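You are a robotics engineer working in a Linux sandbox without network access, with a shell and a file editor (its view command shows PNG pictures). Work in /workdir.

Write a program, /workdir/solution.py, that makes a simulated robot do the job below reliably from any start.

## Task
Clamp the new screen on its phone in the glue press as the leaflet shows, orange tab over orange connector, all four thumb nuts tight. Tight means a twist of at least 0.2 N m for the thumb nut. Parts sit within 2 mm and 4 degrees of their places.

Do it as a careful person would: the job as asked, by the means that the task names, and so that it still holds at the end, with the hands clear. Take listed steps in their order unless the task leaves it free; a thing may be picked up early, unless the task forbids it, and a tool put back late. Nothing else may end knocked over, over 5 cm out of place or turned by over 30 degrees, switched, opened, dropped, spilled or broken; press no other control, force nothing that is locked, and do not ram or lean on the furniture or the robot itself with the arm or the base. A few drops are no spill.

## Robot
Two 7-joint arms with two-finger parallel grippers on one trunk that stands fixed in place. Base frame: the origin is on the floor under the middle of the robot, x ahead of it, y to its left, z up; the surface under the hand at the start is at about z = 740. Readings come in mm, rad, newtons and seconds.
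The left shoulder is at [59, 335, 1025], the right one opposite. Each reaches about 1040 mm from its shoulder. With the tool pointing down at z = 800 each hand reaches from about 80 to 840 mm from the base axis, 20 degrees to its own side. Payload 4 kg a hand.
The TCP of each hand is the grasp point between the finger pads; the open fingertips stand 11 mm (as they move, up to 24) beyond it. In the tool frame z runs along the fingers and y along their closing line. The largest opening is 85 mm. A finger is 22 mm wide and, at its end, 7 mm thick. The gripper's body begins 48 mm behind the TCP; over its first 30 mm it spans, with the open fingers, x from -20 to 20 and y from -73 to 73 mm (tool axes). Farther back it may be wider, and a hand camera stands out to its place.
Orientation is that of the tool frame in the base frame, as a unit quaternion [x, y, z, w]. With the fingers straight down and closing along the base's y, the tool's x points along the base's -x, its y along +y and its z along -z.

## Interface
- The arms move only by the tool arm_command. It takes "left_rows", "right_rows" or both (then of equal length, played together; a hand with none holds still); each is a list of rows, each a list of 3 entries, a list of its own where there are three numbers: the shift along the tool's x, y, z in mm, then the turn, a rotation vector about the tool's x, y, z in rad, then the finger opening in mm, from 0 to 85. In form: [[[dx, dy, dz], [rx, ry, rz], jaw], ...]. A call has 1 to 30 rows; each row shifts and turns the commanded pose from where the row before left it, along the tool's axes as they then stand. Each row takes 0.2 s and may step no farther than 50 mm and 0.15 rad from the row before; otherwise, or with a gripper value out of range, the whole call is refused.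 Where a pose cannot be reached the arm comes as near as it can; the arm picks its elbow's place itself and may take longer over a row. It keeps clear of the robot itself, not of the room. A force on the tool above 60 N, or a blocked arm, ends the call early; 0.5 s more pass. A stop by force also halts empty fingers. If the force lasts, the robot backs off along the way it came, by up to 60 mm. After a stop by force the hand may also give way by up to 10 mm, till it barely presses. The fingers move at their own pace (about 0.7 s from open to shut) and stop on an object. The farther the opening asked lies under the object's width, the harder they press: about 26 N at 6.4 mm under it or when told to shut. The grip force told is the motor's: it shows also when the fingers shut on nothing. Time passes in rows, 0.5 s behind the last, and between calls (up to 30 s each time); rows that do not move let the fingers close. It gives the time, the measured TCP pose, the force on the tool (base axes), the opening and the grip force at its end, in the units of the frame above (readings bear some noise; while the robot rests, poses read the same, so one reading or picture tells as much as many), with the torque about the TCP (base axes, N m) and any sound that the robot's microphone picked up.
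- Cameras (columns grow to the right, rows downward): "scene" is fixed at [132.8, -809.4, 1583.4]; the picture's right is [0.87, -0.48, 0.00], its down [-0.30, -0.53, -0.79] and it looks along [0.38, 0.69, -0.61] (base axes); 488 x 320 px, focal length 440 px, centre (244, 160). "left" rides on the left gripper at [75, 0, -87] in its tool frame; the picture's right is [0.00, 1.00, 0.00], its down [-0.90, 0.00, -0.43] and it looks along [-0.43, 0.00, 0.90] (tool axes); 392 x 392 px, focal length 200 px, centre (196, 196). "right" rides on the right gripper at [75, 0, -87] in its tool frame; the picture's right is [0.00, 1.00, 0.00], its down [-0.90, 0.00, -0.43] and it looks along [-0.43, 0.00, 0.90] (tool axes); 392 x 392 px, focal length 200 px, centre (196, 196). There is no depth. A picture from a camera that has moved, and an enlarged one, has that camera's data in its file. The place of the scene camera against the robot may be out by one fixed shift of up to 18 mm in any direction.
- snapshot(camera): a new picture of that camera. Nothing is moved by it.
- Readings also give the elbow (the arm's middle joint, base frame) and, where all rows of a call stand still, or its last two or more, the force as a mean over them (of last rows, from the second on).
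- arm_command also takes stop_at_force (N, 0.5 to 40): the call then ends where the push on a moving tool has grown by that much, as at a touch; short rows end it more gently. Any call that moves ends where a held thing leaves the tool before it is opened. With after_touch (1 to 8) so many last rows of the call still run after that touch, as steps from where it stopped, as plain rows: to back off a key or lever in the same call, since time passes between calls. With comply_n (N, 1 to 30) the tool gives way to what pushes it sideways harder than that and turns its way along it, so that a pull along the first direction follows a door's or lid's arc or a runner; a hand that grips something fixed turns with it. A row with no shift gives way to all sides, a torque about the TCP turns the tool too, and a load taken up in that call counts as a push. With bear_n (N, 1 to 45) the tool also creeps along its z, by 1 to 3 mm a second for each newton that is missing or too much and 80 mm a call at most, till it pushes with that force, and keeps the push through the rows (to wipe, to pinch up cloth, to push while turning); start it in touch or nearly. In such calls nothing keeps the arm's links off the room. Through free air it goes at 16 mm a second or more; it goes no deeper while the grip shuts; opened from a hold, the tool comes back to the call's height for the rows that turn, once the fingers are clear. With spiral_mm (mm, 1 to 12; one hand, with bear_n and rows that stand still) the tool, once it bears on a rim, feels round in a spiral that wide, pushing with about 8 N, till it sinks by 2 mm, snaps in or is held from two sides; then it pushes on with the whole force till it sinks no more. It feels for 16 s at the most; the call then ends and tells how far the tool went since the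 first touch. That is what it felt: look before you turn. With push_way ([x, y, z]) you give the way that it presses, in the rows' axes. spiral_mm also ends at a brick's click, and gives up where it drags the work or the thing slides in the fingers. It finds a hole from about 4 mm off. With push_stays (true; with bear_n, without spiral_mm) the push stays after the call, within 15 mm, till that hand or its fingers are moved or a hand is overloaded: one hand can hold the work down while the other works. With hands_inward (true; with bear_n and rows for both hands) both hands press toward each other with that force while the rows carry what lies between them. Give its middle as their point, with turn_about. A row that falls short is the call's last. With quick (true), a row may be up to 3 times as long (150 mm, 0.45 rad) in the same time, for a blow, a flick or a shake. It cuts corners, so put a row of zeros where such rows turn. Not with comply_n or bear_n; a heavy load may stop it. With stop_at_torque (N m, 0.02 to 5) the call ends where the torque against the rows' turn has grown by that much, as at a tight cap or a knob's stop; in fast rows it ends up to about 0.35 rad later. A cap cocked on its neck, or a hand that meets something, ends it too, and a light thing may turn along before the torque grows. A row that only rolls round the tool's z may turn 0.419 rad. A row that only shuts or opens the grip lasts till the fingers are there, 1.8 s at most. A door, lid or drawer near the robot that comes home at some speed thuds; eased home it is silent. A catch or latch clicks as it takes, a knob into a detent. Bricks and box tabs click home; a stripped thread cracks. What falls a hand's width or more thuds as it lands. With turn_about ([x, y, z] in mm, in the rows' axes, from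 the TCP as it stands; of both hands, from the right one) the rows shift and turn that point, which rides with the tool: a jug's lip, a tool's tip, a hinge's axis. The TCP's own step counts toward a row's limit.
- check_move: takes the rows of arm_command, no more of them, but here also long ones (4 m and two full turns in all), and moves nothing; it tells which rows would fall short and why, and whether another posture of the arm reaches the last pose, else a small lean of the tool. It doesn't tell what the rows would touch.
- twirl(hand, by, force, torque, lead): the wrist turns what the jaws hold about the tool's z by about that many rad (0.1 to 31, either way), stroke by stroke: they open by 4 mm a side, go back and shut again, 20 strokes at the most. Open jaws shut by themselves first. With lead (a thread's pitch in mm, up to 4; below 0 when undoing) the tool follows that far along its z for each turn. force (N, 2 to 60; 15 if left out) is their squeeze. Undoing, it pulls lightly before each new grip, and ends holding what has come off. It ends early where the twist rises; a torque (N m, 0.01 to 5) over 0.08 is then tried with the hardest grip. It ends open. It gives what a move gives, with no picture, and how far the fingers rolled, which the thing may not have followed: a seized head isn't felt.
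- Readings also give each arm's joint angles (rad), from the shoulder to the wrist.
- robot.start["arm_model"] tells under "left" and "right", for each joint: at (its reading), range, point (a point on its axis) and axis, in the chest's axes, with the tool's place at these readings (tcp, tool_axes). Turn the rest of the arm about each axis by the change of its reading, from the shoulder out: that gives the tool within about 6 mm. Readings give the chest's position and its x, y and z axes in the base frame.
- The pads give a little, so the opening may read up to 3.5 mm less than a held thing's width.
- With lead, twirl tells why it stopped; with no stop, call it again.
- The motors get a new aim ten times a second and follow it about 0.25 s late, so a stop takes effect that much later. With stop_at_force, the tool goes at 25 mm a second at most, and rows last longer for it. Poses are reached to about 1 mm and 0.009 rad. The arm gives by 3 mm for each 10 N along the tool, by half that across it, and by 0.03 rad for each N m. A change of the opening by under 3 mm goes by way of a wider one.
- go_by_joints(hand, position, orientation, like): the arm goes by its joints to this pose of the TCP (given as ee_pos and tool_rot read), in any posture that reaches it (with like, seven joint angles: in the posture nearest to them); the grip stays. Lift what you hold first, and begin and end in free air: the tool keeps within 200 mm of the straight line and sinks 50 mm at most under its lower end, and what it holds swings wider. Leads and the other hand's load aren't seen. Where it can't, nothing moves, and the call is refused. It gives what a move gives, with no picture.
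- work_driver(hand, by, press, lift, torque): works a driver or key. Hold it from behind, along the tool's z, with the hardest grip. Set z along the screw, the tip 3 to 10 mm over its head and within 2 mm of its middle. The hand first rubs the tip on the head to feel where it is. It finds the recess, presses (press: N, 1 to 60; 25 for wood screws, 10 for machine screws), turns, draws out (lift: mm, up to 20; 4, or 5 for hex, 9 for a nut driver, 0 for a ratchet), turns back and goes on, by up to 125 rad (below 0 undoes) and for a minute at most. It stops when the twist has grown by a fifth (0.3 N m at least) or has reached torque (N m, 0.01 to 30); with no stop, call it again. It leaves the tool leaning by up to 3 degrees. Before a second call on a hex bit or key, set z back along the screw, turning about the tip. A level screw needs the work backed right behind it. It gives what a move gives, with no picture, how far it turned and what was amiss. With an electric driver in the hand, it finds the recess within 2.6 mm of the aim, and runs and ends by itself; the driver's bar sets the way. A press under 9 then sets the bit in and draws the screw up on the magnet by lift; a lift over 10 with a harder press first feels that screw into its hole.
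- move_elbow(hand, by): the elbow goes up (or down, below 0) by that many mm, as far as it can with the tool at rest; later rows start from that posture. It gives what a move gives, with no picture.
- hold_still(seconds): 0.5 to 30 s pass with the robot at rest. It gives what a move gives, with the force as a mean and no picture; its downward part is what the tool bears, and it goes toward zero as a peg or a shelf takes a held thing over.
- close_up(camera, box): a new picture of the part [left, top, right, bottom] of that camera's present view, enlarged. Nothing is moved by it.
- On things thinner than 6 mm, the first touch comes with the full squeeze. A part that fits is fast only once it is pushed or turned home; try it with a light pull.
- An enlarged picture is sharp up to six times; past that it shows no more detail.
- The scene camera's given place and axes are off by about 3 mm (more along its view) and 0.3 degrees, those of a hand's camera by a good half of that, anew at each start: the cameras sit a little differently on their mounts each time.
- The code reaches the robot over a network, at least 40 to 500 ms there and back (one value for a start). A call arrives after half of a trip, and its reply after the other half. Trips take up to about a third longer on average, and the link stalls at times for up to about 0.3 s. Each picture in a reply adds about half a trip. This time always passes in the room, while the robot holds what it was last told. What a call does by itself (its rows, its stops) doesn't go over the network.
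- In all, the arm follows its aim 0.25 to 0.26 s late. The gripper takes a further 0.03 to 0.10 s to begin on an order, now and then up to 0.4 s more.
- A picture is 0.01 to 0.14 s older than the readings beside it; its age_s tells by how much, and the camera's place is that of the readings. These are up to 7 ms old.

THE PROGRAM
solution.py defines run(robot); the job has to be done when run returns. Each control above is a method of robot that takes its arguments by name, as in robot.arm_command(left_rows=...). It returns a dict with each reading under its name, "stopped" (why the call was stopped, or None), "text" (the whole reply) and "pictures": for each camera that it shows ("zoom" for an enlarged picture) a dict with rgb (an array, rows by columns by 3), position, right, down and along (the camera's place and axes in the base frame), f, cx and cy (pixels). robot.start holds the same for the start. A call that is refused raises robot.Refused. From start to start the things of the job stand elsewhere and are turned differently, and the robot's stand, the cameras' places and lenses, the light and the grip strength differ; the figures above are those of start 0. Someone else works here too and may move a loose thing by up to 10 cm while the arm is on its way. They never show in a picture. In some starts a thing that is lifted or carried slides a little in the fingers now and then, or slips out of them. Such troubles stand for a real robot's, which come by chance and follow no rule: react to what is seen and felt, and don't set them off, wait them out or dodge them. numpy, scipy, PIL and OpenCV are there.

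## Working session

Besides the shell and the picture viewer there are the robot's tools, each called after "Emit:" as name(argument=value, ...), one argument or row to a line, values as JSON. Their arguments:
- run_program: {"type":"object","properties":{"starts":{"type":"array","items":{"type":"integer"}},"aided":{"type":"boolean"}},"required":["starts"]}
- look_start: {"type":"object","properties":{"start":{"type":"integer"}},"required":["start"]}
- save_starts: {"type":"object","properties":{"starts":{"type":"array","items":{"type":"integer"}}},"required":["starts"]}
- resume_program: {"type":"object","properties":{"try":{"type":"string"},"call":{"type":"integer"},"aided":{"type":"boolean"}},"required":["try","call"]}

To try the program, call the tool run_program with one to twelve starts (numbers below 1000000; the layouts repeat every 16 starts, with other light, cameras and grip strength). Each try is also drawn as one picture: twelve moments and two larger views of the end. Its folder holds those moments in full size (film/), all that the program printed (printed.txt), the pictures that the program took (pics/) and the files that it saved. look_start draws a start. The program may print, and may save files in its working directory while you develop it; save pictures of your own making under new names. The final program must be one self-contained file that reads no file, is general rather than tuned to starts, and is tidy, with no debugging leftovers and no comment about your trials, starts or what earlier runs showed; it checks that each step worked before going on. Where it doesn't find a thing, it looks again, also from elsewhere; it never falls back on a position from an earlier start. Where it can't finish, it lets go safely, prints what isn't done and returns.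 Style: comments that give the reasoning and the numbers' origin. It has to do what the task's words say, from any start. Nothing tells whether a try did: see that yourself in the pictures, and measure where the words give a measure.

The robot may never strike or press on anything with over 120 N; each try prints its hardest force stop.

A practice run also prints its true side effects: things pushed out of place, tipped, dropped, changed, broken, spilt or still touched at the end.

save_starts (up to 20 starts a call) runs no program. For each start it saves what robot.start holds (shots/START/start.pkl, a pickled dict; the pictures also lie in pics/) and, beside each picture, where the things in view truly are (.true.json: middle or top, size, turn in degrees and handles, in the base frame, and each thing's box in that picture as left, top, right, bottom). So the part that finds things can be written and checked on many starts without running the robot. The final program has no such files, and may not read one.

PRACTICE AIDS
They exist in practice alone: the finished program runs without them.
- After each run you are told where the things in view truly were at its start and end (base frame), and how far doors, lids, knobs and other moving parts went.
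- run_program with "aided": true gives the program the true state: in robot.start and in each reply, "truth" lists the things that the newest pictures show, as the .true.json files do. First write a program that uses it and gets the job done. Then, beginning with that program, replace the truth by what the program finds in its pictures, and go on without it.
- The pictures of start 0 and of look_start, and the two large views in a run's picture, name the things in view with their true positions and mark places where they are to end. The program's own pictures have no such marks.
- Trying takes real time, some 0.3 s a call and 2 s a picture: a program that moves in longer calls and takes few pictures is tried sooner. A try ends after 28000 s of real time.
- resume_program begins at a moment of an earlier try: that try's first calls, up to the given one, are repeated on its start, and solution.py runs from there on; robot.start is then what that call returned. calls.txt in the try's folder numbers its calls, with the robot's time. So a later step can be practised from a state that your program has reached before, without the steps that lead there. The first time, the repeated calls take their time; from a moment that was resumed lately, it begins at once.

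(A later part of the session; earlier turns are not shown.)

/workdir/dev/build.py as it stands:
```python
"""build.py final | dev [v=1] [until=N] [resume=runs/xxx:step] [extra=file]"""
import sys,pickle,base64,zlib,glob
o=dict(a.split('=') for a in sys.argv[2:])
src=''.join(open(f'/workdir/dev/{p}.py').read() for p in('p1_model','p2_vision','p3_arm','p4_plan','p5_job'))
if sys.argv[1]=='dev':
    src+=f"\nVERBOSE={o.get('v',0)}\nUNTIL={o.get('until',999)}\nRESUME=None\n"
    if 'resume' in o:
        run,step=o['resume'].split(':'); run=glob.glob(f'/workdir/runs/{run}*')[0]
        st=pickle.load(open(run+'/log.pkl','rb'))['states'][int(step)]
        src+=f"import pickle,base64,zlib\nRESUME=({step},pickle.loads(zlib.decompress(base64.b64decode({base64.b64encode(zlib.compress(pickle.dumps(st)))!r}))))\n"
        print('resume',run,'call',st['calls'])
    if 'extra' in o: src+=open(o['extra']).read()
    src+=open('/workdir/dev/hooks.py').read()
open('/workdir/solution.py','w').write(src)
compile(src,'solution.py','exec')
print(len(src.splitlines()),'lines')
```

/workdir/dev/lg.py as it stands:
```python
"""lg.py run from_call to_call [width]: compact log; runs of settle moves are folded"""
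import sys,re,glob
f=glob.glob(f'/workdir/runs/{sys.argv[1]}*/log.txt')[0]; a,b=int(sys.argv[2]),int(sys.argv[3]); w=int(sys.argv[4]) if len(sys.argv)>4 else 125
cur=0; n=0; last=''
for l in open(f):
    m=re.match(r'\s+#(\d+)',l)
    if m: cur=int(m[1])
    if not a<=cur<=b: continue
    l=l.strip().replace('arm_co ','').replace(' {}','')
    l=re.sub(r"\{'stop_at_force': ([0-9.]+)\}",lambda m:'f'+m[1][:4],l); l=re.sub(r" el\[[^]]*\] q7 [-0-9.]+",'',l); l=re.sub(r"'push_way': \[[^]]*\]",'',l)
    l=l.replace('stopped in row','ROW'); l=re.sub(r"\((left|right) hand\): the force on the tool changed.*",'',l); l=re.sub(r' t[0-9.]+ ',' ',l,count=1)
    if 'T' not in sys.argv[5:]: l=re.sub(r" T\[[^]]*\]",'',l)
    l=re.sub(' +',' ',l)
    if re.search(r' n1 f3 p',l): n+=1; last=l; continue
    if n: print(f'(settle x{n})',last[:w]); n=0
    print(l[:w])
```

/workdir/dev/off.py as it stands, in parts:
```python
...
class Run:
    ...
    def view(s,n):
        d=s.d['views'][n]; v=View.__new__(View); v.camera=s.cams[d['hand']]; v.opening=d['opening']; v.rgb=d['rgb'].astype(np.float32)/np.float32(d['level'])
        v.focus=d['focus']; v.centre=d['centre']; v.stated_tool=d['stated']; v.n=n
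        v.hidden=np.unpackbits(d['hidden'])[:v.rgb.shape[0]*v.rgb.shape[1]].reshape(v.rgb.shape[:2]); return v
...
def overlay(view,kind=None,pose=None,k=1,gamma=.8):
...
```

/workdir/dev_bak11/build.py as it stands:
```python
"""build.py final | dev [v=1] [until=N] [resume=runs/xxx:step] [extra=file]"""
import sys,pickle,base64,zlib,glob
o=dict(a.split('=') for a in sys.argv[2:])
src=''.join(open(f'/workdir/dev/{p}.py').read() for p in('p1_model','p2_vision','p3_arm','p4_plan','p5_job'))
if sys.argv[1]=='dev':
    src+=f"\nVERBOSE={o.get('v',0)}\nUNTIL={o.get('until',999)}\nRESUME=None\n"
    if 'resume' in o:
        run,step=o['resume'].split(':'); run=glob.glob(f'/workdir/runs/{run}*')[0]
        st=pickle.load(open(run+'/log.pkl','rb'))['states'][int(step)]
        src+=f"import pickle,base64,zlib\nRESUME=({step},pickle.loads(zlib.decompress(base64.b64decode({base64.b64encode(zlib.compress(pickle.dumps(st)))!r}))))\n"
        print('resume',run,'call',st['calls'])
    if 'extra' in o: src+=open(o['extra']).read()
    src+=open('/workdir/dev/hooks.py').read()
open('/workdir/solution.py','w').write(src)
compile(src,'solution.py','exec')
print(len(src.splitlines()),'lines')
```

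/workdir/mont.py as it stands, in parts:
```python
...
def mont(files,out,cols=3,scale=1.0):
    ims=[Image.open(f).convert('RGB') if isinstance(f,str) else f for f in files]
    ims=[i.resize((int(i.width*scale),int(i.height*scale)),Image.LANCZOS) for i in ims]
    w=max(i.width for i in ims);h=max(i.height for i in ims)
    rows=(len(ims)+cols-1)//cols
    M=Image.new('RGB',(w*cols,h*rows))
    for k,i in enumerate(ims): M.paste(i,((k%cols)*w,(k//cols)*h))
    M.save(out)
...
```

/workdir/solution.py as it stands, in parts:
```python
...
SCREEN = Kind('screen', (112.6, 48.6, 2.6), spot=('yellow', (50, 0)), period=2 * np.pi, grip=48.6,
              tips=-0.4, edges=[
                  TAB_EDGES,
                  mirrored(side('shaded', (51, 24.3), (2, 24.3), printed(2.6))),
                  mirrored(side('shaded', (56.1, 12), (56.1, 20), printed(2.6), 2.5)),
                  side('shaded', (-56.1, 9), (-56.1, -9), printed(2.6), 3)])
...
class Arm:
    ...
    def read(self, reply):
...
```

Emit:
run_program(
  starts=[158,159,160,161,162,164,165,167,169,157],
)

```text
start 158: the program ran to its end; ended at 629 s after 314 calls; force stops 0; side effects: none; picture: runs/038_start158/film.png
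truly, at the start (base frame, mm): phone mould middle [746.0, 389.0, 749.0], turned 22.0 degrees; open phone middle [601.0, 307.0, 757.0], turned -83.0 degrees; replacement screen middle [511.0, 297.0, 754.0], turned -83.0 degrees; pressure pad middle [736.0, 53.0, 744.0], turned 87.0 degrees; press plate middle [680.0, -162.0, 756.0], turned 80.0 degrees; rubber buffer middle [480.0, -137.0, 745.0], turned -121.0 degrees; rubber buffer middle [433.0, 64.0, 745.0], turned -35.0 degrees; rubber buffer middle [440.0, -181.0, 745.0], turned 46.0 degrees; rubber buffer middle [438.0, -326.0, 745.0], turned -2.0 degrees; thumb nut middle [602.0, 170.0, 747.0], turned 134.0 degrees; thumb nut middle [494.0, 21.0, 747.0], turned -39.0 degrees; thumb nut middle [496.0, -78.0, 747.0], turned -37.0 degrees; thumb nut middle [603.0, -306.0, 747.0], turned 142.0 degrees; screen parts board middle [601.0, 307.0, 746.0], turned -83.0 degrees
truly, at the end (base frame, mm): phone mould middle [625.0, 50.0, 757.0], turned -90.0 degrees; open phone middle [625.0, 49.0, 762.0], turned -90.0 degrees; replacement screen middle [625.0, 49.0, 766.0], turned -90.0 degrees; pressure pad middle [625.0, 49.0, 772.0], turned 90.0 degrees; press plate middle [625.0, 49.0, 793.0], turned 90.0 degrees; rubber buffer middle [480.0, -137.0, 745.0], turned -121.0 degrees; rubber buffer middle [433.0, 64.0, 745.0], turned -35.0 degrees; rubber buffer middle [440.0, -181.0, 745.0], turned 46.0 degrees; rubber buffer middle [438.0, -326.0, 745.0], turned -2.0 degrees; thumb nut middle [602.0, 170.0, 747.0], turned 134.0 degrees; thumb nut middle [494.0, 21.0, 747.0], turned -39.0 degrees; thumb nut middle [496.0, -78.0, 747.0], turned -37.0 degrees; thumb nut middle [603.0, -306.0, 747.0], turned 142.0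 degrees; screen parts board middle [601.0, 307.0, 746.0], turned -83.0 degrees; loan phone middle [678.0, -475.0, 814.0], turned -90.0 degrees; loan phone middle [726.0, -475.0, 814.0], turned -90.0 degrees
[33] mould: the mould has been moved
[89] phone: DROP -0 -4 0
[117]   got [-1. -1.] yaw 1 tilt 2 shift 0 
[146] screen: DROP -32 -0 12
[248] pad: DROP -2 -4 4
[273]   got [0. 6.] yaw 3 tilt 0 shift 0 
[314] The screen is clamped on its phone, with all four thumb nuts tight.
[314] END call 314 t 629 real 1140

start 159: the program ran to its end; ended at 923 s after 491 calls; force stops 0; side effects: none; picture: runs/038_start159/film.png
truly, at the start (base frame, mm): phone mould middle [764.0, 362.0, 751.0], turned 113.0 degrees; open phone middle [635.0, 360.0, 757.0], turned -87.0 degrees; replacement screen middle [545.0, 355.0, 754.0], turned -87.0 degrees; pressure pad middle [531.0, 52.0, 744.0], turned -106.0 degrees; press plate middle [749.0, -123.0, 756.0], turned -75.0 degrees; rubber buffer middle [816.0, 56.0, 745.0], turned 11.0 degrees; rubber buffer middle [520.0, 198.0, 745.0], turned 12.0 degrees; rubber buffer middle [624.0, -31.0, 745.0], turned 93.0 degrees; rubber buffer middle [488.0, -152.0, 745.0], turned 151.0 degrees; thumb nut middle [469.0, 194.0, 747.0], turned 115.0 degrees; thumb nut middle [683.0, -252.0, 747.0], turned -162.0 degrees; thumb nut middle [616.0, -74.0, 747.0], turned 72.0 degrees; thumb nut middle [592.0, -243.0, 747.0], turned -128.0 degrees; screen parts board middle [635.0, 360.0, 746.0], turned -87.0 degrees
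truly, at the end (base frame, mm): phone mould middle [675.0, 100.0, 757.0], turned 90.0 degrees; open phone middle [675.0, 100.0, 762.0], turned -90.0 degrees; replacement screen middle [675.0, 100.0, 766.0], turned -90.0 degrees; pressure pad middle [675.0, 100.0, 772.0], turned -90.0 degrees; press plate middle [675.0, 100.0, 793.0], turned -90.0 degrees; rubber buffer middle [816.0, 56.0, 745.0], turned 11.0 degrees; rubber buffer middle [520.0, 198.0, 745.0], turned 12.0 degrees; rubber buffer middle [624.0, -31.0, 745.0], turned 93.0 degrees; thumb nut middle [469.0, 194.0, 747.0], turned 115.0 degrees; thumb nut middle [683.0, -252.0, 747.0], turned -162.0 degrees; thumb nut middle [616.0, -74.0, 747.0], turned 72.0 degrees; thumb nut middle [592.0, -243.0, 747.0], turned -128.0 degrees; screen parts board middle [635.0, 360.0, 746.0], turned -87.0 degrees; loan phone middle [728.0, -425.0, 814.0], turned -90.0 degrees
[39] mould: the left arm was stopped in row 4 (left hand): the held thing left the tool; the command
[71] mould: DROP -2 3 -2
[96]   got [ 5. -0.] yaw 2 tilt 0 shift -0 
[125] phone: the left arm was stopped in row 2 (left hand): the held thing left the tool; the command
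[155] phone: DROP -0 -3 -4
[181]   got [-1. -4.] yaw -4 tilt 5 shift -0 
[278] plate: the right arm was stopped in row 1 (right hand): the held thing left the tool; the comma
[302]   got [0. 0.] yaw -0 tilt 0 shift -0 
[320] plate: the press plate has been moved
[344]   got [0. 0.] yaw -1 tilt 0 shift 0 
[368] plate: the right arm was stopped in row 2 (right hand): the held thing left the tool; the comma
[392]   got [0. 0.] yaw 0 tilt 0 shift -0 
[491] The screen is clamped on its phone, with all four thumb nuts tight.
[491] END call 491 t 923 real 1359

start 160: the program ran to its end; ended at 1516 s after 903 calls; force stops 0; side effects: none; picture: runs/038_start160/film.png
truly, at the start (base frame, mm): phone mould middle [782.0, 179.0, 748.0], turned -89.0 degrees; open phone middle [640.0, 315.0, 757.0], turned -90.0 degrees; replacement screen middle [550.0, 316.0, 754.0], turned -90.0 degrees; pressure pad middle [549.0, 129.0, 744.0], turned 171.0 degrees; press plate middle [683.0, -119.0, 756.0], turned -100.0 degrees; rubber buffer middle [592.0, -8.0, 745.0], turned -31.0 degrees; rubber buffer middle [546.0, 4.0, 745.0], turned 49.0 degrees; rubber buffer middle [646.0, -223.0, 745.0], turned 11.0 degrees; rubber buffer middle [541.0, 57.0, 745.0], turned 112.0 degrees; thumb nut middle [477.0, 202.0, 747.0], turned 96.0 degrees; thumb nut middle [641.0, 201.0, 747.0], turned -168.0 degrees; thumb nut middle [487.0, -241.0, 747.0], turned 176.0 degrees; thumb nut middle [671.0, -5.0, 747.0], turned -110.0 degrees; screen parts board middle [640.0, 315.0, 746.0], turned -90.0 degrees
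truly, at the end (base frame, mm): phone mould middle [675.0, 100.0, 757.0], turned -90.0 degrees; open phone middle [675.0, 100.0, 762.0], turned -90.0 degrees; replacement screen middle [675.0, 101.0, 766.0], turned -90.0 degrees; pressure pad middle [676.0, 100.0, 772.0], turned 90.0 degrees; press plate middle [676.0, 99.0, 793.0], turned -90.0 degrees; rubber buffer middle [592.0, -8.0, 745.0], turned -31.0 degrees; rubber buffer middle [546.0, 4.0, 745.0], turned 49.0 degrees; rubber buffer middle [646.0, -223.0, 745.0], turned 11.0 degrees; rubber buffer middle [541.0, 57.0, 745.0], turned 112.0 degrees; thumb nut middle [477.0, 202.0, 747.0], turned 96.0 degrees; thumb nut middle [641.0, 201.0, 747.0], turned -168.0 degrees; thumb nut middle [717.0, -26.0, 747.0], turned -109.0 degrees; screen parts board middle [640.0, 315.0, 746.0], turned -90.0 degrees; loan phone middle [728.0, -425.0, 814.0], turned -90.0 degrees
[97] phone: DROP -2 2 1
[124]   got [-4.  2.] yaw 0 tilt 0 shift -1 
[177] screen: DROP -40 -1 21
[300] screen: the screen is not seen on the phone
[735] pad: the left arm was stopped in row 1 (left hand): the held thing left the tool; the commanded
[797] plate: DROP 3 4 3
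[822]   got [-2. -2.] yaw 3 tilt 0 shift -0 aside
[858]   got [-1. -0.] yaw 0 tilt 0 shift -1 
[903] The screen is clamped on its phone, with all four thumb nuts tight.
[903] END call 903 t 1516 real 1878

start 161: the program ran to its end; ended at 891 s after 476 calls; force stops 0; side effects: none; picture: runs/038_start161/film.png
truly, at the start (base frame, mm): phone mould middle [702.0, 378.0, 751.0], turned 98.0 degrees; open phone middle [582.0, 383.0, 757.0], turned -81.0 degrees; replacement screen middle [493.0, 369.0, 754.0], turned -81.0 degrees; pressure pad middle [481.0, 99.0, 744.0], turned -24.0 degrees; press plate middle [679.0, -14.0, 756.0], turned 95.0 degrees; rubber buffer middle [453.0, 212.0, 745.0], turned 87.0 degrees; rubber buffer middle [557.0, -170.0, 745.0], turned 116.0 degrees; rubber buffer middle [715.0, -139.0, 745.0], turned 29.0 degrees; rubber buffer middle [605.0, -129.0, 745.0], turned 14.0 degrees; thumb nut middle [478.0, -189.0, 747.0], turned 26.0 degrees; thumb nut middle [714.0, 179.0, 747.0], turned -127.0 degrees; thumb nut middle [557.0, -102.0, 747.0], turned -16.0 degrees; thumb nut middle [490.0, -91.0, 747.0], turned -177.0 degrees; screen parts board middle [582.0, 383.0, 746.0], turned -81.0 degrees; loan phone middle [678.0, -375.0, 814.0], turned -90.0 degrees; phone holder middle [750.0, -375.0, 757.0], turned -90.0 degrees
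truly, at the end (base frame, mm): phone mould middle [625.0, 150.0, 757.0], turned 90.0 degrees; open phone middle [625.0, 149.0, 762.0], turned -90.0 degrees; replacement screen middle [625.0, 149.0, 766.0], turned -90.0 degrees; pressure pad middle [626.0, 150.0, 772.0], turned -90.0 degrees; press plate middle [625.0, 149.0, 793.0], turned 90.0 degrees; rubber buffer middle [453.0, 212.0, 745.0], turned 87.0 degrees; rubber buffer middle [715.0, -139.0, 745.0], turned 29.0 degrees; rubber buffer middle [605.0, -129.0, 745.0], turned 14.0 degrees; thumb nut middle [540.0, -10.0, 747.0], turned -13.0 degrees; thumb nut middle [557.0, -102.0, 747.0], turned -16.0 degrees; thumb nut middle [490.0, -91.0, 747.0], turned -177.0 degrees; screen parts board middle [582.0, 383.0, 746.0], turned -81.0 degrees
[41] mould: DROP -1 -2 4
[67]   got [3. 3.] yaw 3 tilt 2 shift 0 
[94] phone: the left arm was stopped in row 1 (left hand): the held thing left the tool; the command
[125] phone: DROP 1 4 1
[150]   got [ 0. -1.] yaw -0 tilt 0 shift 0 
[177] screen: the left arm was stopped in row 2 (left hand): the held thing left the tool; the comman
[394] pad: DROP 0 -3 1
[419]   got [2. 4.] yaw 0 tilt 0 shift -0 
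[476] The screen is clamped on its phone, with all four thumb nuts tight.
[476] END call 476 t 891 real 1298

start 162: the program ran to its end; ended at 528 s after 316 calls; force stops 0; side effects: none; picture: runs/038_start162/film.png
truly, at the start (base frame, mm): phone mould middle [538.0, 186.0, 745.0], turned 161.0 degrees; open phone middle [653.0, 343.0, 757.0], turned -99.0 degrees; replacement screen middle [564.0, 357.0, 754.0], turned -99.0 degrees; pressure pad middle [497.0, 66.0, 744.0], turned 77.0 degrees; press plate middle [737.0, -134.0, 756.0], turned -61.0 degrees; rubber buffer middle [503.0, -152.0, 745.0], turned 96.0 degrees; rubber buffer middle [587.0, -72.0, 745.0], turned 147.0 degrees; rubber buffer middle [599.0, -205.0, 745.0], turned 146.0 degrees; thumb nut middle [770.0, 117.0, 747.0], turned 91.0 degrees; thumb nut middle [607.0, 0.0, 747.0], turned 136.0 degrees; thumb nut middle [503.0, -103.0, 747.0], turned 35.0 degrees; thumb nut middle [608.0, -131.0, 747.0], turned -92.0 degrees; loan phone middle [728.0, -425.0, 814.0], turned -90.0 degrees; screen parts board middle [653.0, 343.0, 746.0], turned -99.0 degrees; loan phone middle [776.0, -425.0, 814.0], turned -90.0 degrees
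truly, at the end (base frame, mm): phone mould middle [675.0, 100.0, 757.0], turned 90.0 degrees; open phone middle [675.0, 100.0, 762.0], turned -90.0 degrees; replacement screen middle [675.0, 100.0, 766.0], turned -90.0 degrees; pressure pad middle [675.0, 100.0, 772.0], turned 90.0 degrees; press plate middle [675.0, 100.0, 793.0], turned -90.0 degrees; rubber buffer middle [787.0, 72.0, 745.0], turned 71.0 degrees; rubber buffer middle [503.0, -152.0, 745.0], turned 96.0 degrees; rubber buffer middle [587.0, -72.0, 745.0], turned 147.0 degrees; rubber buffer middle [599.0, -205.0, 745.0], turned 146.0 degrees; thumb nut middle [770.0, 117.0, 747.0], turned 91.0 degrees; thumb nut middle [607.0, 0.0, 747.0], turned 136.0 degrees; thumb nut middle [503.0, -103.0, 747.0], turned 35.0 degrees; thumb nut middle [608.0, -131.0, 747.0], turned -92.0 degrees; screen parts board middle [653.0, 343.0, 746.0], turned -99.0 degrees; loan phone middle [728.0, -425.0, 814.0], turned -90.0 degrees
[70] phone: DROP -28 -2 -17
[96]   got [-27.  -3.] yaw -17 tilt 3 shift 20 
[132] screen: DROP 1 2 2
[254] pad: DROP -1 4 1
[280]   got [ 1. -4.] yaw 1 tilt 0 shift -1 
[316] The screen is clamped on its phone, with all four thumb nuts tight.
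[316] END call 316 t 528 real 800

start 164: the program ran to its end; ended at 660 s after 335 calls; force stops 0; side effects: none; picture: runs/038_start164/film.png
truly, at the start (base frame, mm): phone mould middle [678.0, 367.0, 750.0], turned -105.0 degrees; open phone middle [595.0, 254.0, 757.0], turned -75.0 degrees; replacement screen middle [508.0, 230.0, 754.0], turned -75.0 degrees; pressure pad middle [448.0, -70.0, 744.0], turned 92.0 degrees; press plate middle [617.0, -174.0, 756.0], turned -89.0 degrees; rubber buffer middle [449.0, -216.0, 745.0], turned -180.0 degrees; rubber buffer middle [723.0, -179.0, 745.0], turned 147.0 degrees; rubber buffer middle [477.0, 30.0, 745.0], turned 31.0 degrees; thumb nut middle [728.0, 84.0, 747.0], turned -121.0 degrees; thumb nut middle [470.0, -281.0, 747.0], turned -111.0 degrees; thumb nut middle [512.0, -26.0, 747.0], turned -167.0 degrees; thumb nut middle [522.0, -288.0, 747.0], turned -157.0 degrees; screen parts board middle [595.0, 254.0, 746.0], turned -75.0 degrees
truly, at the end (base frame, mm): phone mould middle [625.0, 50.0, 757.0], turned -90.0 degrees; open phone middle [625.0, 50.0, 762.0], turned -90.0 degrees; replacement screen middle [625.0, 50.0, 766.0], turned -90.0 degrees; pressure pad middle [626.0, 50.0, 772.0], turned 90.0 degrees; press plate middle [625.0, 51.0, 793.0], turned -90.0 degrees; rubber buffer middle [449.0, -216.0, 745.0], turned -180.0 degrees; rubber buffer middle [723.0, -179.0, 745.0], turned 147.0 degrees; rubber buffer middle [477.0, 30.0, 745.0], turned 31.0 degrees; rubber buffer middle [450.0, 90.0, 745.0], turned -24.0 degrees; thumb nut middle [728.0, 84.0, 747.0], turned -121.0 degrees; thumb nut middle [470.0, -281.0, 747.0], turned -111.0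 degrees; thumb nut middle [512.0, -26.0, 747.0], turned -167.0 degrees; thumb nut middle [522.0, -288.0, 747.0], turned -157.0 degrees; screen parts board middle [595.0, 254.0, 746.0], turned -75.0 degrees; loan phone middle [678.0, -475.0, 814.0], turned -90.0 degrees; loan phone middle [726.0, -475.0, 814.0], turned -90.0 degrees
[41] mould: DROP -38 -2 -16
[67]   got [40. -1.] yaw -18 tilt 3 shift 40 aside
[130] phone: DROP 1 4 0
[157]   got [4. 5.] yaw 1 tilt 0 shift -0 
[235] pad: DROP -1 -4 1
[261]   got [2. 5.] yaw 1 tilt 0 shift -0 
[335] The screen is clamped on its phone, with all four thumb nuts tight.
[335] END call 335 t 660 real 1013

start 165: the program ran to its end; ended at 780 s after 303 calls; force stops 0; side effects: none; picture: runs/038_start165/film.png
truly, at the start (base frame, mm): phone mould middle [770.0, 280.0, 751.0], turned -114.0 degrees; open phone middle [668.0, 286.0, 757.0], turned -79.0 degrees; replacement screen middle [580.0, 268.0, 754.0], turned -79.0 degrees; pressure pad middle [600.0, -16.0, 744.0], turned 69.0 degrees; press plate middle [668.0, -163.0, 756.0], turned -94.0 degrees; rubber buffer middle [811.0, 60.0, 745.0], turned -70.0 degrees; rubber buffer middle [574.0, -212.0, 745.0], turned -81.0 degrees; rubber buffer middle [608.0, 125.0, 745.0], turned -24.0 degrees; rubber buffer middle [527.0, -193.0, 745.0], turned -35.0 degrees; thumb nut middle [775.0, -211.0, 747.0], turned -156.0 degrees; thumb nut middle [554.0, -110.0, 747.0], turned -58.0 degrees; thumb nut middle [560.0, -256.0, 747.0], turned 23.0 degrees; thumb nut middle [672.0, -299.0, 747.0], turned 100.0 degrees; screen parts board middle [668.0, 286.0, 746.0], turned -79.0 degrees; loan phone middle [778.0, -475.0, 814.0], turned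 -90.0 degrees
truly, at the end (base frame, mm): phone mould middle [725.0, 50.0, 757.0], turned -90.0 degrees; open phone middle [726.0, 50.0, 762.0], turned -90.0 degrees; replacement screen middle [712.0, 24.0, 773.0], turned -104.0 degrees; pressure pad middle [600.0, -16.0, 744.0], turned 69.0 degrees; press plate middle [668.0, -163.0, 756.0], turned -94.0 degrees; rubber buffer middle [811.0, 60.0, 745.0], turned -70.0 degrees; rubber buffer middle [574.0, -212.0, 745.0], turned -81.0 degrees; rubber buffer middle [608.0, 125.0, 745.0], turned -24.0 degrees; rubber buffer middle [527.0, -193.0, 745.0], turned -35.0 degrees; thumb nut middle [775.0, -211.0, 747.0], turned -156.0 degrees; thumb nut middle [554.0, -110.0, 747.0], turned -58.0 degrees; thumb nut middle [560.0, -256.0, 747.0], turned 23.0 degrees; thumb nut middle [672.0, -299.0, 747.0], turned 100.0 degrees; leaflet middle [987.0, 69.0, 873.0], turned -92.0 degrees; screen parts board middle [668.0, 286.0, 746.0], turned -79.0 degrees
[39] mould: the left arm was stopped in row 3 (left hand): the held thing left the tool; the command
[71] mould: DROP -1 -4 1
[97]   got [3. 8.] yaw 3 tilt 0 shift 1 
[136] phone: DROP -0 -2 2
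[163]   got [ 1. -2.] yaw 1 tilt 4 shift -1 
[211] screen: DROP 28 -2 -16
[230] screen: the screen cannot be gripped where it lies
[248] screen: the screen cannot be gripped where it lies
[267] screen: the screen cannot be gripped where it lies
[285] screen: the screen cannot be gripped where it lies
[303] 
KeyError: 'given up'

[303] END call 303 t 779 real 1173

start 167: the program ran to its end; ended at 640 s after 406 calls; force stops 0; side effects: none; picture: runs/038_start167/film.png
truly, at the start (base frame, mm): phone mould middle [739.0, 438.0, 750.0], turned -105.0 degrees; open phone middle [653.0, 348.0, 757.0], turned -94.0 degrees; replacement screen middle [563.0, 355.0, 754.0], turned -94.0 degrees; pressure pad middle [574.0, 181.0, 744.0], turned -86.0 degrees; press plate middle [779.0, -98.0, 756.0], turned 7.0 degrees; rubber buffer middle [740.0, 215.0, 745.0], turned 140.0 degrees; rubber buffer middle [672.0, -129.0, 745.0], turned -100.0 degrees; rubber buffer middle [622.0, -222.0, 745.0], turned -167.0 degrees; rubber buffer middle [581.0, -31.0, 745.0], turned 112.0 degrees; thumb nut middle [526.0, -167.0, 747.0], turned 87.0 degrees; thumb nut middle [757.0, 38.0, 747.0], turned 104.0 degrees; thumb nut middle [531.0, 25.0, 747.0], turned 179.0 degrees; thumb nut middle [757.0, -264.0, 747.0], turned 17.0 degrees; screen parts board middle [653.0, 348.0, 746.0], turned -94.0 degrees
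truly, at the end (base frame, mm): phone mould middle [675.0, 100.0, 757.0], turned -90.0 degrees; open phone middle [675.0, 99.0, 762.0], turned -90.0 degrees; replacement screen middle [675.0, 99.0, 766.0], turned -90.0 degrees; pressure pad middle [674.0, 99.0, 772.0], turned -90.0 degrees; press plate middle [674.0, 99.0, 793.0], turned 90.0 degrees; rubber buffer middle [740.0, 215.0, 745.0], turned 140.0 degrees; rubber buffer middle [672.0, -129.0, 745.0], turned -100.0 degrees; rubber buffer middle [581.0, -31.0, 745.0], turned 112.0 degrees; thumb nut middle [531.0, 25.0, 747.0], turned 179.0 degrees; screen parts board middle [653.0, 348.0, 746.0], turned -94.0 degrees
[62] phone: DROP 1 -4 -1
[89]   got [-0. -1.] yaw 1 tilt 2 shift -0 
[320] pad: DROP 28 -3 12
[347]   got [-29.   4.] yaw 12 tilt 0 shift -20 
[406] The screen is clamped on its phone, with all four thumb nuts tight.
[406] END call 406 t 640 real 964

start 169: the program ran to its end; ended at 457 s after 296 calls; force stops 0; side effects: none; picture: runs/038_start169/film.png
truly, at the start (base frame, mm): phone mould middle [754.0, 263.0, 751.0], turned 73.0 degrees; open phone middle [640.0, 260.0, 757.0], turned -111.0 degrees; replacement screen middle [556.0, 292.0, 754.0], turned -111.0 degrees; pressure pad middle [511.0, 30.0, 744.0], turned -50.0 degrees; press plate middle [741.0, -158.0, 756.0], turned -95.0 degrees; rubber buffer middle [543.0, -145.0, 745.0], turned -6.0 degrees; rubber buffer middle [546.0, -186.0, 745.0], turned 102.0 degrees; rubber buffer middle [496.0, -116.0, 745.0], turned 38.0 degrees; rubber buffer middle [535.0, -96.0, 745.0], turned -76.0 degrees; thumb nut middle [761.0, -49.0, 747.0], turned 29.0 degrees; thumb nut middle [669.0, -266.0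, 747.0], turned 16.0 degrees; thumb nut middle [609.0, -213.0, 747.0], turned 135.0 degrees; thumb nut middle [634.0, -130.0, 747.0], turned -113.0 degrees; screen parts board middle [640.0, 260.0, 746.0], turned -111.0 degrees
truly, at the end (base frame, mm): phone mould middle [675.0, 50.0, 757.0], turned 90.0 degrees; open phone middle [675.0, 49.0, 762.0], turned -90.0 degrees; replacement screen middle [675.0, 49.0, 766.0], turned -90.0 degrees; pressure pad middle [675.0, 49.0, 772.0], turned -90.0 degrees; press plate middle [676.0, 49.0, 793.0], turned -90.0 degrees; rubber buffer middle [543.0, -145.0, 745.0], turned -6.0 degrees; rubber buffer middle [546.0, -186.0, 745.0], turned 102.0 degrees; rubber buffer middle [496.0, -116.0, 745.0], turned 38.0 degrees; rubber buffer middle [535.0, -96.0, 745.0], turned -76.0 degrees; thumb nut middle [761.0, -49.0, 747.0], turned 29.0 degrees; thumb nut middle [669.0, -266.0, 747.0], turned 16.0 degrees; thumb nut middle [609.0, -213.0, 747.0], turned 135.0 degrees; thumb nut middle [634.0, -130.0, 747.0], turned -113.0 degrees; screen parts board middle [640.0, 260.0, 746.0], turned -111.0 degrees
[65] phone: DROP -29 0 -14
[90]   got [-28.   1.] yaw -15 tilt 2 shift 20 
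[117] screen: DROP -40 3 -21
[146]   got [-60. -12.] yaw -12 tilt 20 shift -20 
[296] The screen is clamped on its phone, with all four thumb nuts tight.
[296] END call 296 t 457 real 747

start 157: the program ran to its end; ended at 603 s after 350 calls; force stops 0; side effects: none; picture: runs/038_start157/film.png
truly, at the start (base frame, mm): phone mould middle [619.0, 405.0, 750.0], turned -46.0 degrees; open phone middle [504.0, 316.0, 757.0], turned -93.0 degrees; replacement screen middle [414.0, 320.0, 754.0], turned -93.0 degrees; pressure pad middle [387.0, -54.0, 744.0], turned -137.0 degrees; press plate middle [590.0, -137.0, 756.0], turned 76.0 degrees; rubber buffer middle [344.0, 58.0, 745.0], turned -68.0 degrees; rubber buffer middle [534.0, -268.0, 745.0], turned 19.0 degrees; rubber buffer middle [481.0, -92.0, 745.0], turned -34.0 degrees; rubber buffer middle [443.0, -304.0, 745.0], turned -164.0 degrees; thumb nut middle [353.0, -224.0, 747.0], turned 105.0 degrees; thumb nut middle [390.0, -273.0, 747.0], turned 81.0 degrees; thumb nut middle [476.0, -241.0, 747.0], turned 37.0 degrees; thumb nut middle [417.0, -196.0, 747.0], turned -116.0 degrees; loan phone middle [578.0, -475.0, 814.0], turned -90.0 degrees; loan phone middle [626.0, -475.0, 814.0], turned -90.0 degrees; loan phone middle [674.0, -475.0, 814.0], turned -90.0 degrees
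truly, at the end (base frame, mm): phone mould middle [525.0, 50.0, 757.0], turned -90.0 degrees; open phone middle [525.0, 50.0, 762.0], turned -90.0 degrees; replacement screen middle [525.0, 50.0, 766.0], turned -90.0 degrees; pressure pad middle [525.0, 50.0, 772.0], turned -90.0 degrees; press plate middle [525.0, 49.0, 793.0], turned 90.0 degrees; rubber buffer middle [344.0, 58.0, 745.0], turned -68.0 degrees; rubber buffer middle [534.0, -268.0, 745.0], turned 19.0 degrees; rubber buffer middle [481.0, -92.0, 745.0], turned -34.0 degrees; rubber buffer middle [443.0, -304.0, 745.0], turned -164.0 degrees; thumb nut middle [353.0, -224.0, 747.0], turned 105.0 degrees; thumb nut middle [390.0, -273.0, 747.0], turned 81.0 degrees; thumb nut middle [476.0, -241.0, 747.0], turned 37.0 degrees; thumb nut middle [417.0, -196.0, 747.0], turned -116.0 degrees; screen parts board middle [504.0, 316.0, 746.0], turned -93.0 degrees; loan phone middle [578.0, -475.0, 814.0], turned -90.0 degrees; loan phone middle [626.0, -475.0, 814.0], turned -90.0 degrees
[46] mould: DROP -0 -4 1
[71]   got [-2. -0.] yaw -0 tilt 2 shift -1 
[104] phone: DROP -1 -4 -1
[129]   got [-0. -1.] yaw -1 tilt 0 shift -0 
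[251] plate: DROP -1 -3 2
[275]   got [3. 3.] yaw -1 tilt 0 shift 0 aside
[314]   got [-0. -0.] yaw -0 tilt 0 shift 0 
[350] The screen is clamped on its phone, with all four thumb nuts tight.
[350] END call 350 t 603 real 948
```

```bash
cd /workdir; python3 dev/build.py final; cp solution.py dev/final_039_candidate.py; python3 dev/lg.py 038_start165 220 232 130 | grep -v "^#" | tail -14; for s in 167 160 161; do echo "--- $s"; awk '/^== 3/{p=1} /^== 4/{p=0} p' runs/038_start$s/log.txt | grep -E "touched|fit (screen|phone) v\[[0-9]+\]|TROUBLE" | sed -e 's/ *touched//' -e 's/ moved.*//' -e 's/   fit /\n/' -e 's/ tilt.*share/ sh/' | tr -d '\n' | sed -e 's/\(screen\|phone\) v/\n&/g' | tr -s ' ' | cut -c1-110; echo; grep -e "-> phone" runs/038_start$s/log.txt; done
python3 - <<'EOF'
exec(open('/workdir/dev/off.py').read().split("if __name__")[0])
r=Run('038_start165'); ns=[n for n in sorted(r.d['views']) if 222<=n<=230][-3:]
l=[l for l in r.log if l['kind']=='screen' and l['views']==ns]; l=max(l,key=lambda l:l['share'])
mont([overlay(r.view(n),SCREEN,l['pose'],1.1) for n in ns],'/workdir/pics/m1.png',3,1)
EOF
```

```text
2206 lines
fit thumb nut v[223, 222, 218] [ 553.66 -110.65 739.81] yaw -89.87 tilt [ 0. -0.] share 0.88 moved [ 2.15 -0.85 0. ]
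fit screen v[226, 228, 230] [711.84 22.48 766.58] yaw -104.18 tilt [0. 0.] share 0.62 moved [ 0.38 -0.36 0. ]
fit screen v[226, 228, 230] [712.22 23.79 771.79] yaw -104.35 tilt [11.79 -3.24] share 0.88 moved [-0.97 -0.26 5.22]
fit screen v[226, 228, 230] [712.31 24.12 772.02] yaw -104.32 tilt [12.11 -2.91] share 0.90 moved [ 2.34 0.21 -2.2 ]
fit screen v[226, 228, 230] [754.76 64.04 766.84] yaw -8.31 tilt [ 6.87 35.65] share 0.28 moved [-0.89 -1.38 2.48]
fit screen v[226, 228, 230] [712.32 24.15 772.08] yaw -104.32 tilt [12.16 -2.94] share 0.89 moved [ 2.27 0.27 -2.15]
fit screen v[226, 228, 230] [754.33 62.29 768.48] yaw -7.52 tilt [ 6.06 34.19] share 0.33 moved [-0.88 -2.59 2.08]
fit screen v[226, 228, 230] [712.31 24.13 772.02] yaw -104.32 tilt [12.12 -2.9 ] share 0.90 moved [ 2.36 0.17 -2.16]
fit screen v[226, 228, 230] [754.34 62.26 768.46] yaw -7.60 tilt [ 6.12 34.26] share 0.33 moved [-0.96 -3.25 3. ]
== 3 lay the screen on the phone call 230 t 503 real 773 cpu 113
plan screen [712.22 23.79] None
plan screen [712.22 23.79] None
TROUBLE the screen cannot be gripped where it lies call 230
screen: the screen cannot be gripped where it lies
--- 167

screen v[103] [563.01 354.05 752.56] yaw -94.04 sh 1.00
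screen v[105] [563.39 354.09 752.69] yaw -94.07 sh 1.00
phone v[115] [675.12 99.63 757.48] yaw -89.85 sh 1.00
screen v[117] [677.23 99.97 814.61] yaw -89.80 sh 1.00
screen v[119] [674.11 98.54 780.78] yaw -89.74 sh 0.96
screen v[143] [670.88 99.34 765.19] yaw -90.00 sh 0.87
screen v[203] [673.7 99.14 765.22] yaw -89.78 sh 0.98 0.38 0.98
screen v[294] [675.51 97.81 765.3 ] yaw -89.63 sh 0.69 0.08 0.2 0.07 -0.03

   -> phone [ 0.51 -0.18  5.62] [675.02  99.4  757.48] yaw -89.88 tilt [ 0.08 -0.16]
--- 160

screen v[159] [549.87 315.75 752.53] yaw -90.18 sh 1.00
screen v[161] [549.79 315.3 752.5 ] yaw -90.18 sh 1.00
phone v[174] [675.06 100.1 757.45] yaw -89.90 sh 1.00 TROUBLE DROP -40 -1 21 call 177
screen v[199] [673.63 137.91 765.14] yaw -70.79 sh 0.73
screen v[224] [671.98 99.53 765.24] yaw -74.34 sh 0.88
screen v[300] [677.84 98.64 765.11] yaw -89.97 sh 0.35 TROUBLE the screen is not seen on the phone call 300
screen v[322] [682.54 99.8 765.21] yaw -79.72 sh 0.80
screen v[391] [675.83 99.52 765.25] yaw -82.80 sh 0.74
screen v[507] [678.26 99.47 765.24] yaw -84.78 sh 0.75
screen v[564] [676.41 98.71 765.24] yaw -87.30 sh 0.85
screen v[636] [675.24 97.96 765.24] yaw -88.08 sh 0.83 1.34
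screen v[711] [674.45 99.83 765.12] yaw -90.04 sh 0.78 0.12 0.12 0.12 0.12

   -> phone [-0.11 -0.19  5.63] [674.86 100.3  757.45] yaw -89.91 tilt [ 0.  -0.3]
--- 161

screen v[169] [493.09 368.6 752.44] yaw -80.80 sh 1.00
screen v[171] [492.97 368.47 752.68] yaw -80.79 sh 1.00 TROUBLE the left arm was stopped in row 2 (left hand):
screen v[202] [491.55 369.1 752.44] yaw -83.07 sh 1.00
screen v[204] [491.38 368.79 752.5 ] yaw -83.06 sh 1.00
phone v[212] [625.36 149.83 757.17] yaw -90.05 sh 1.00
screen v[214] [628.69 151.25 814.36] yaw -90.05 sh 0.94
screen v[216] [626.26 149. 780.91] yaw -90.12 sh 0.99
screen v[247] [625.98 149.51 765.01] yaw -90.41 sh 0.94 1.07
screen v[313] [626.06 149.54 765.01] yaw -90.55 sh 0.92 1.18
screen v[368] [624.57 148.82 764.99] yaw -90.26 sh 0.79 0.29 0.29 0.19 0.29

   -> phone [0.71 0.11 5.43] [625.2  149.63 757.17] yaw -90.02 tilt [-0.09 -0.36]
```

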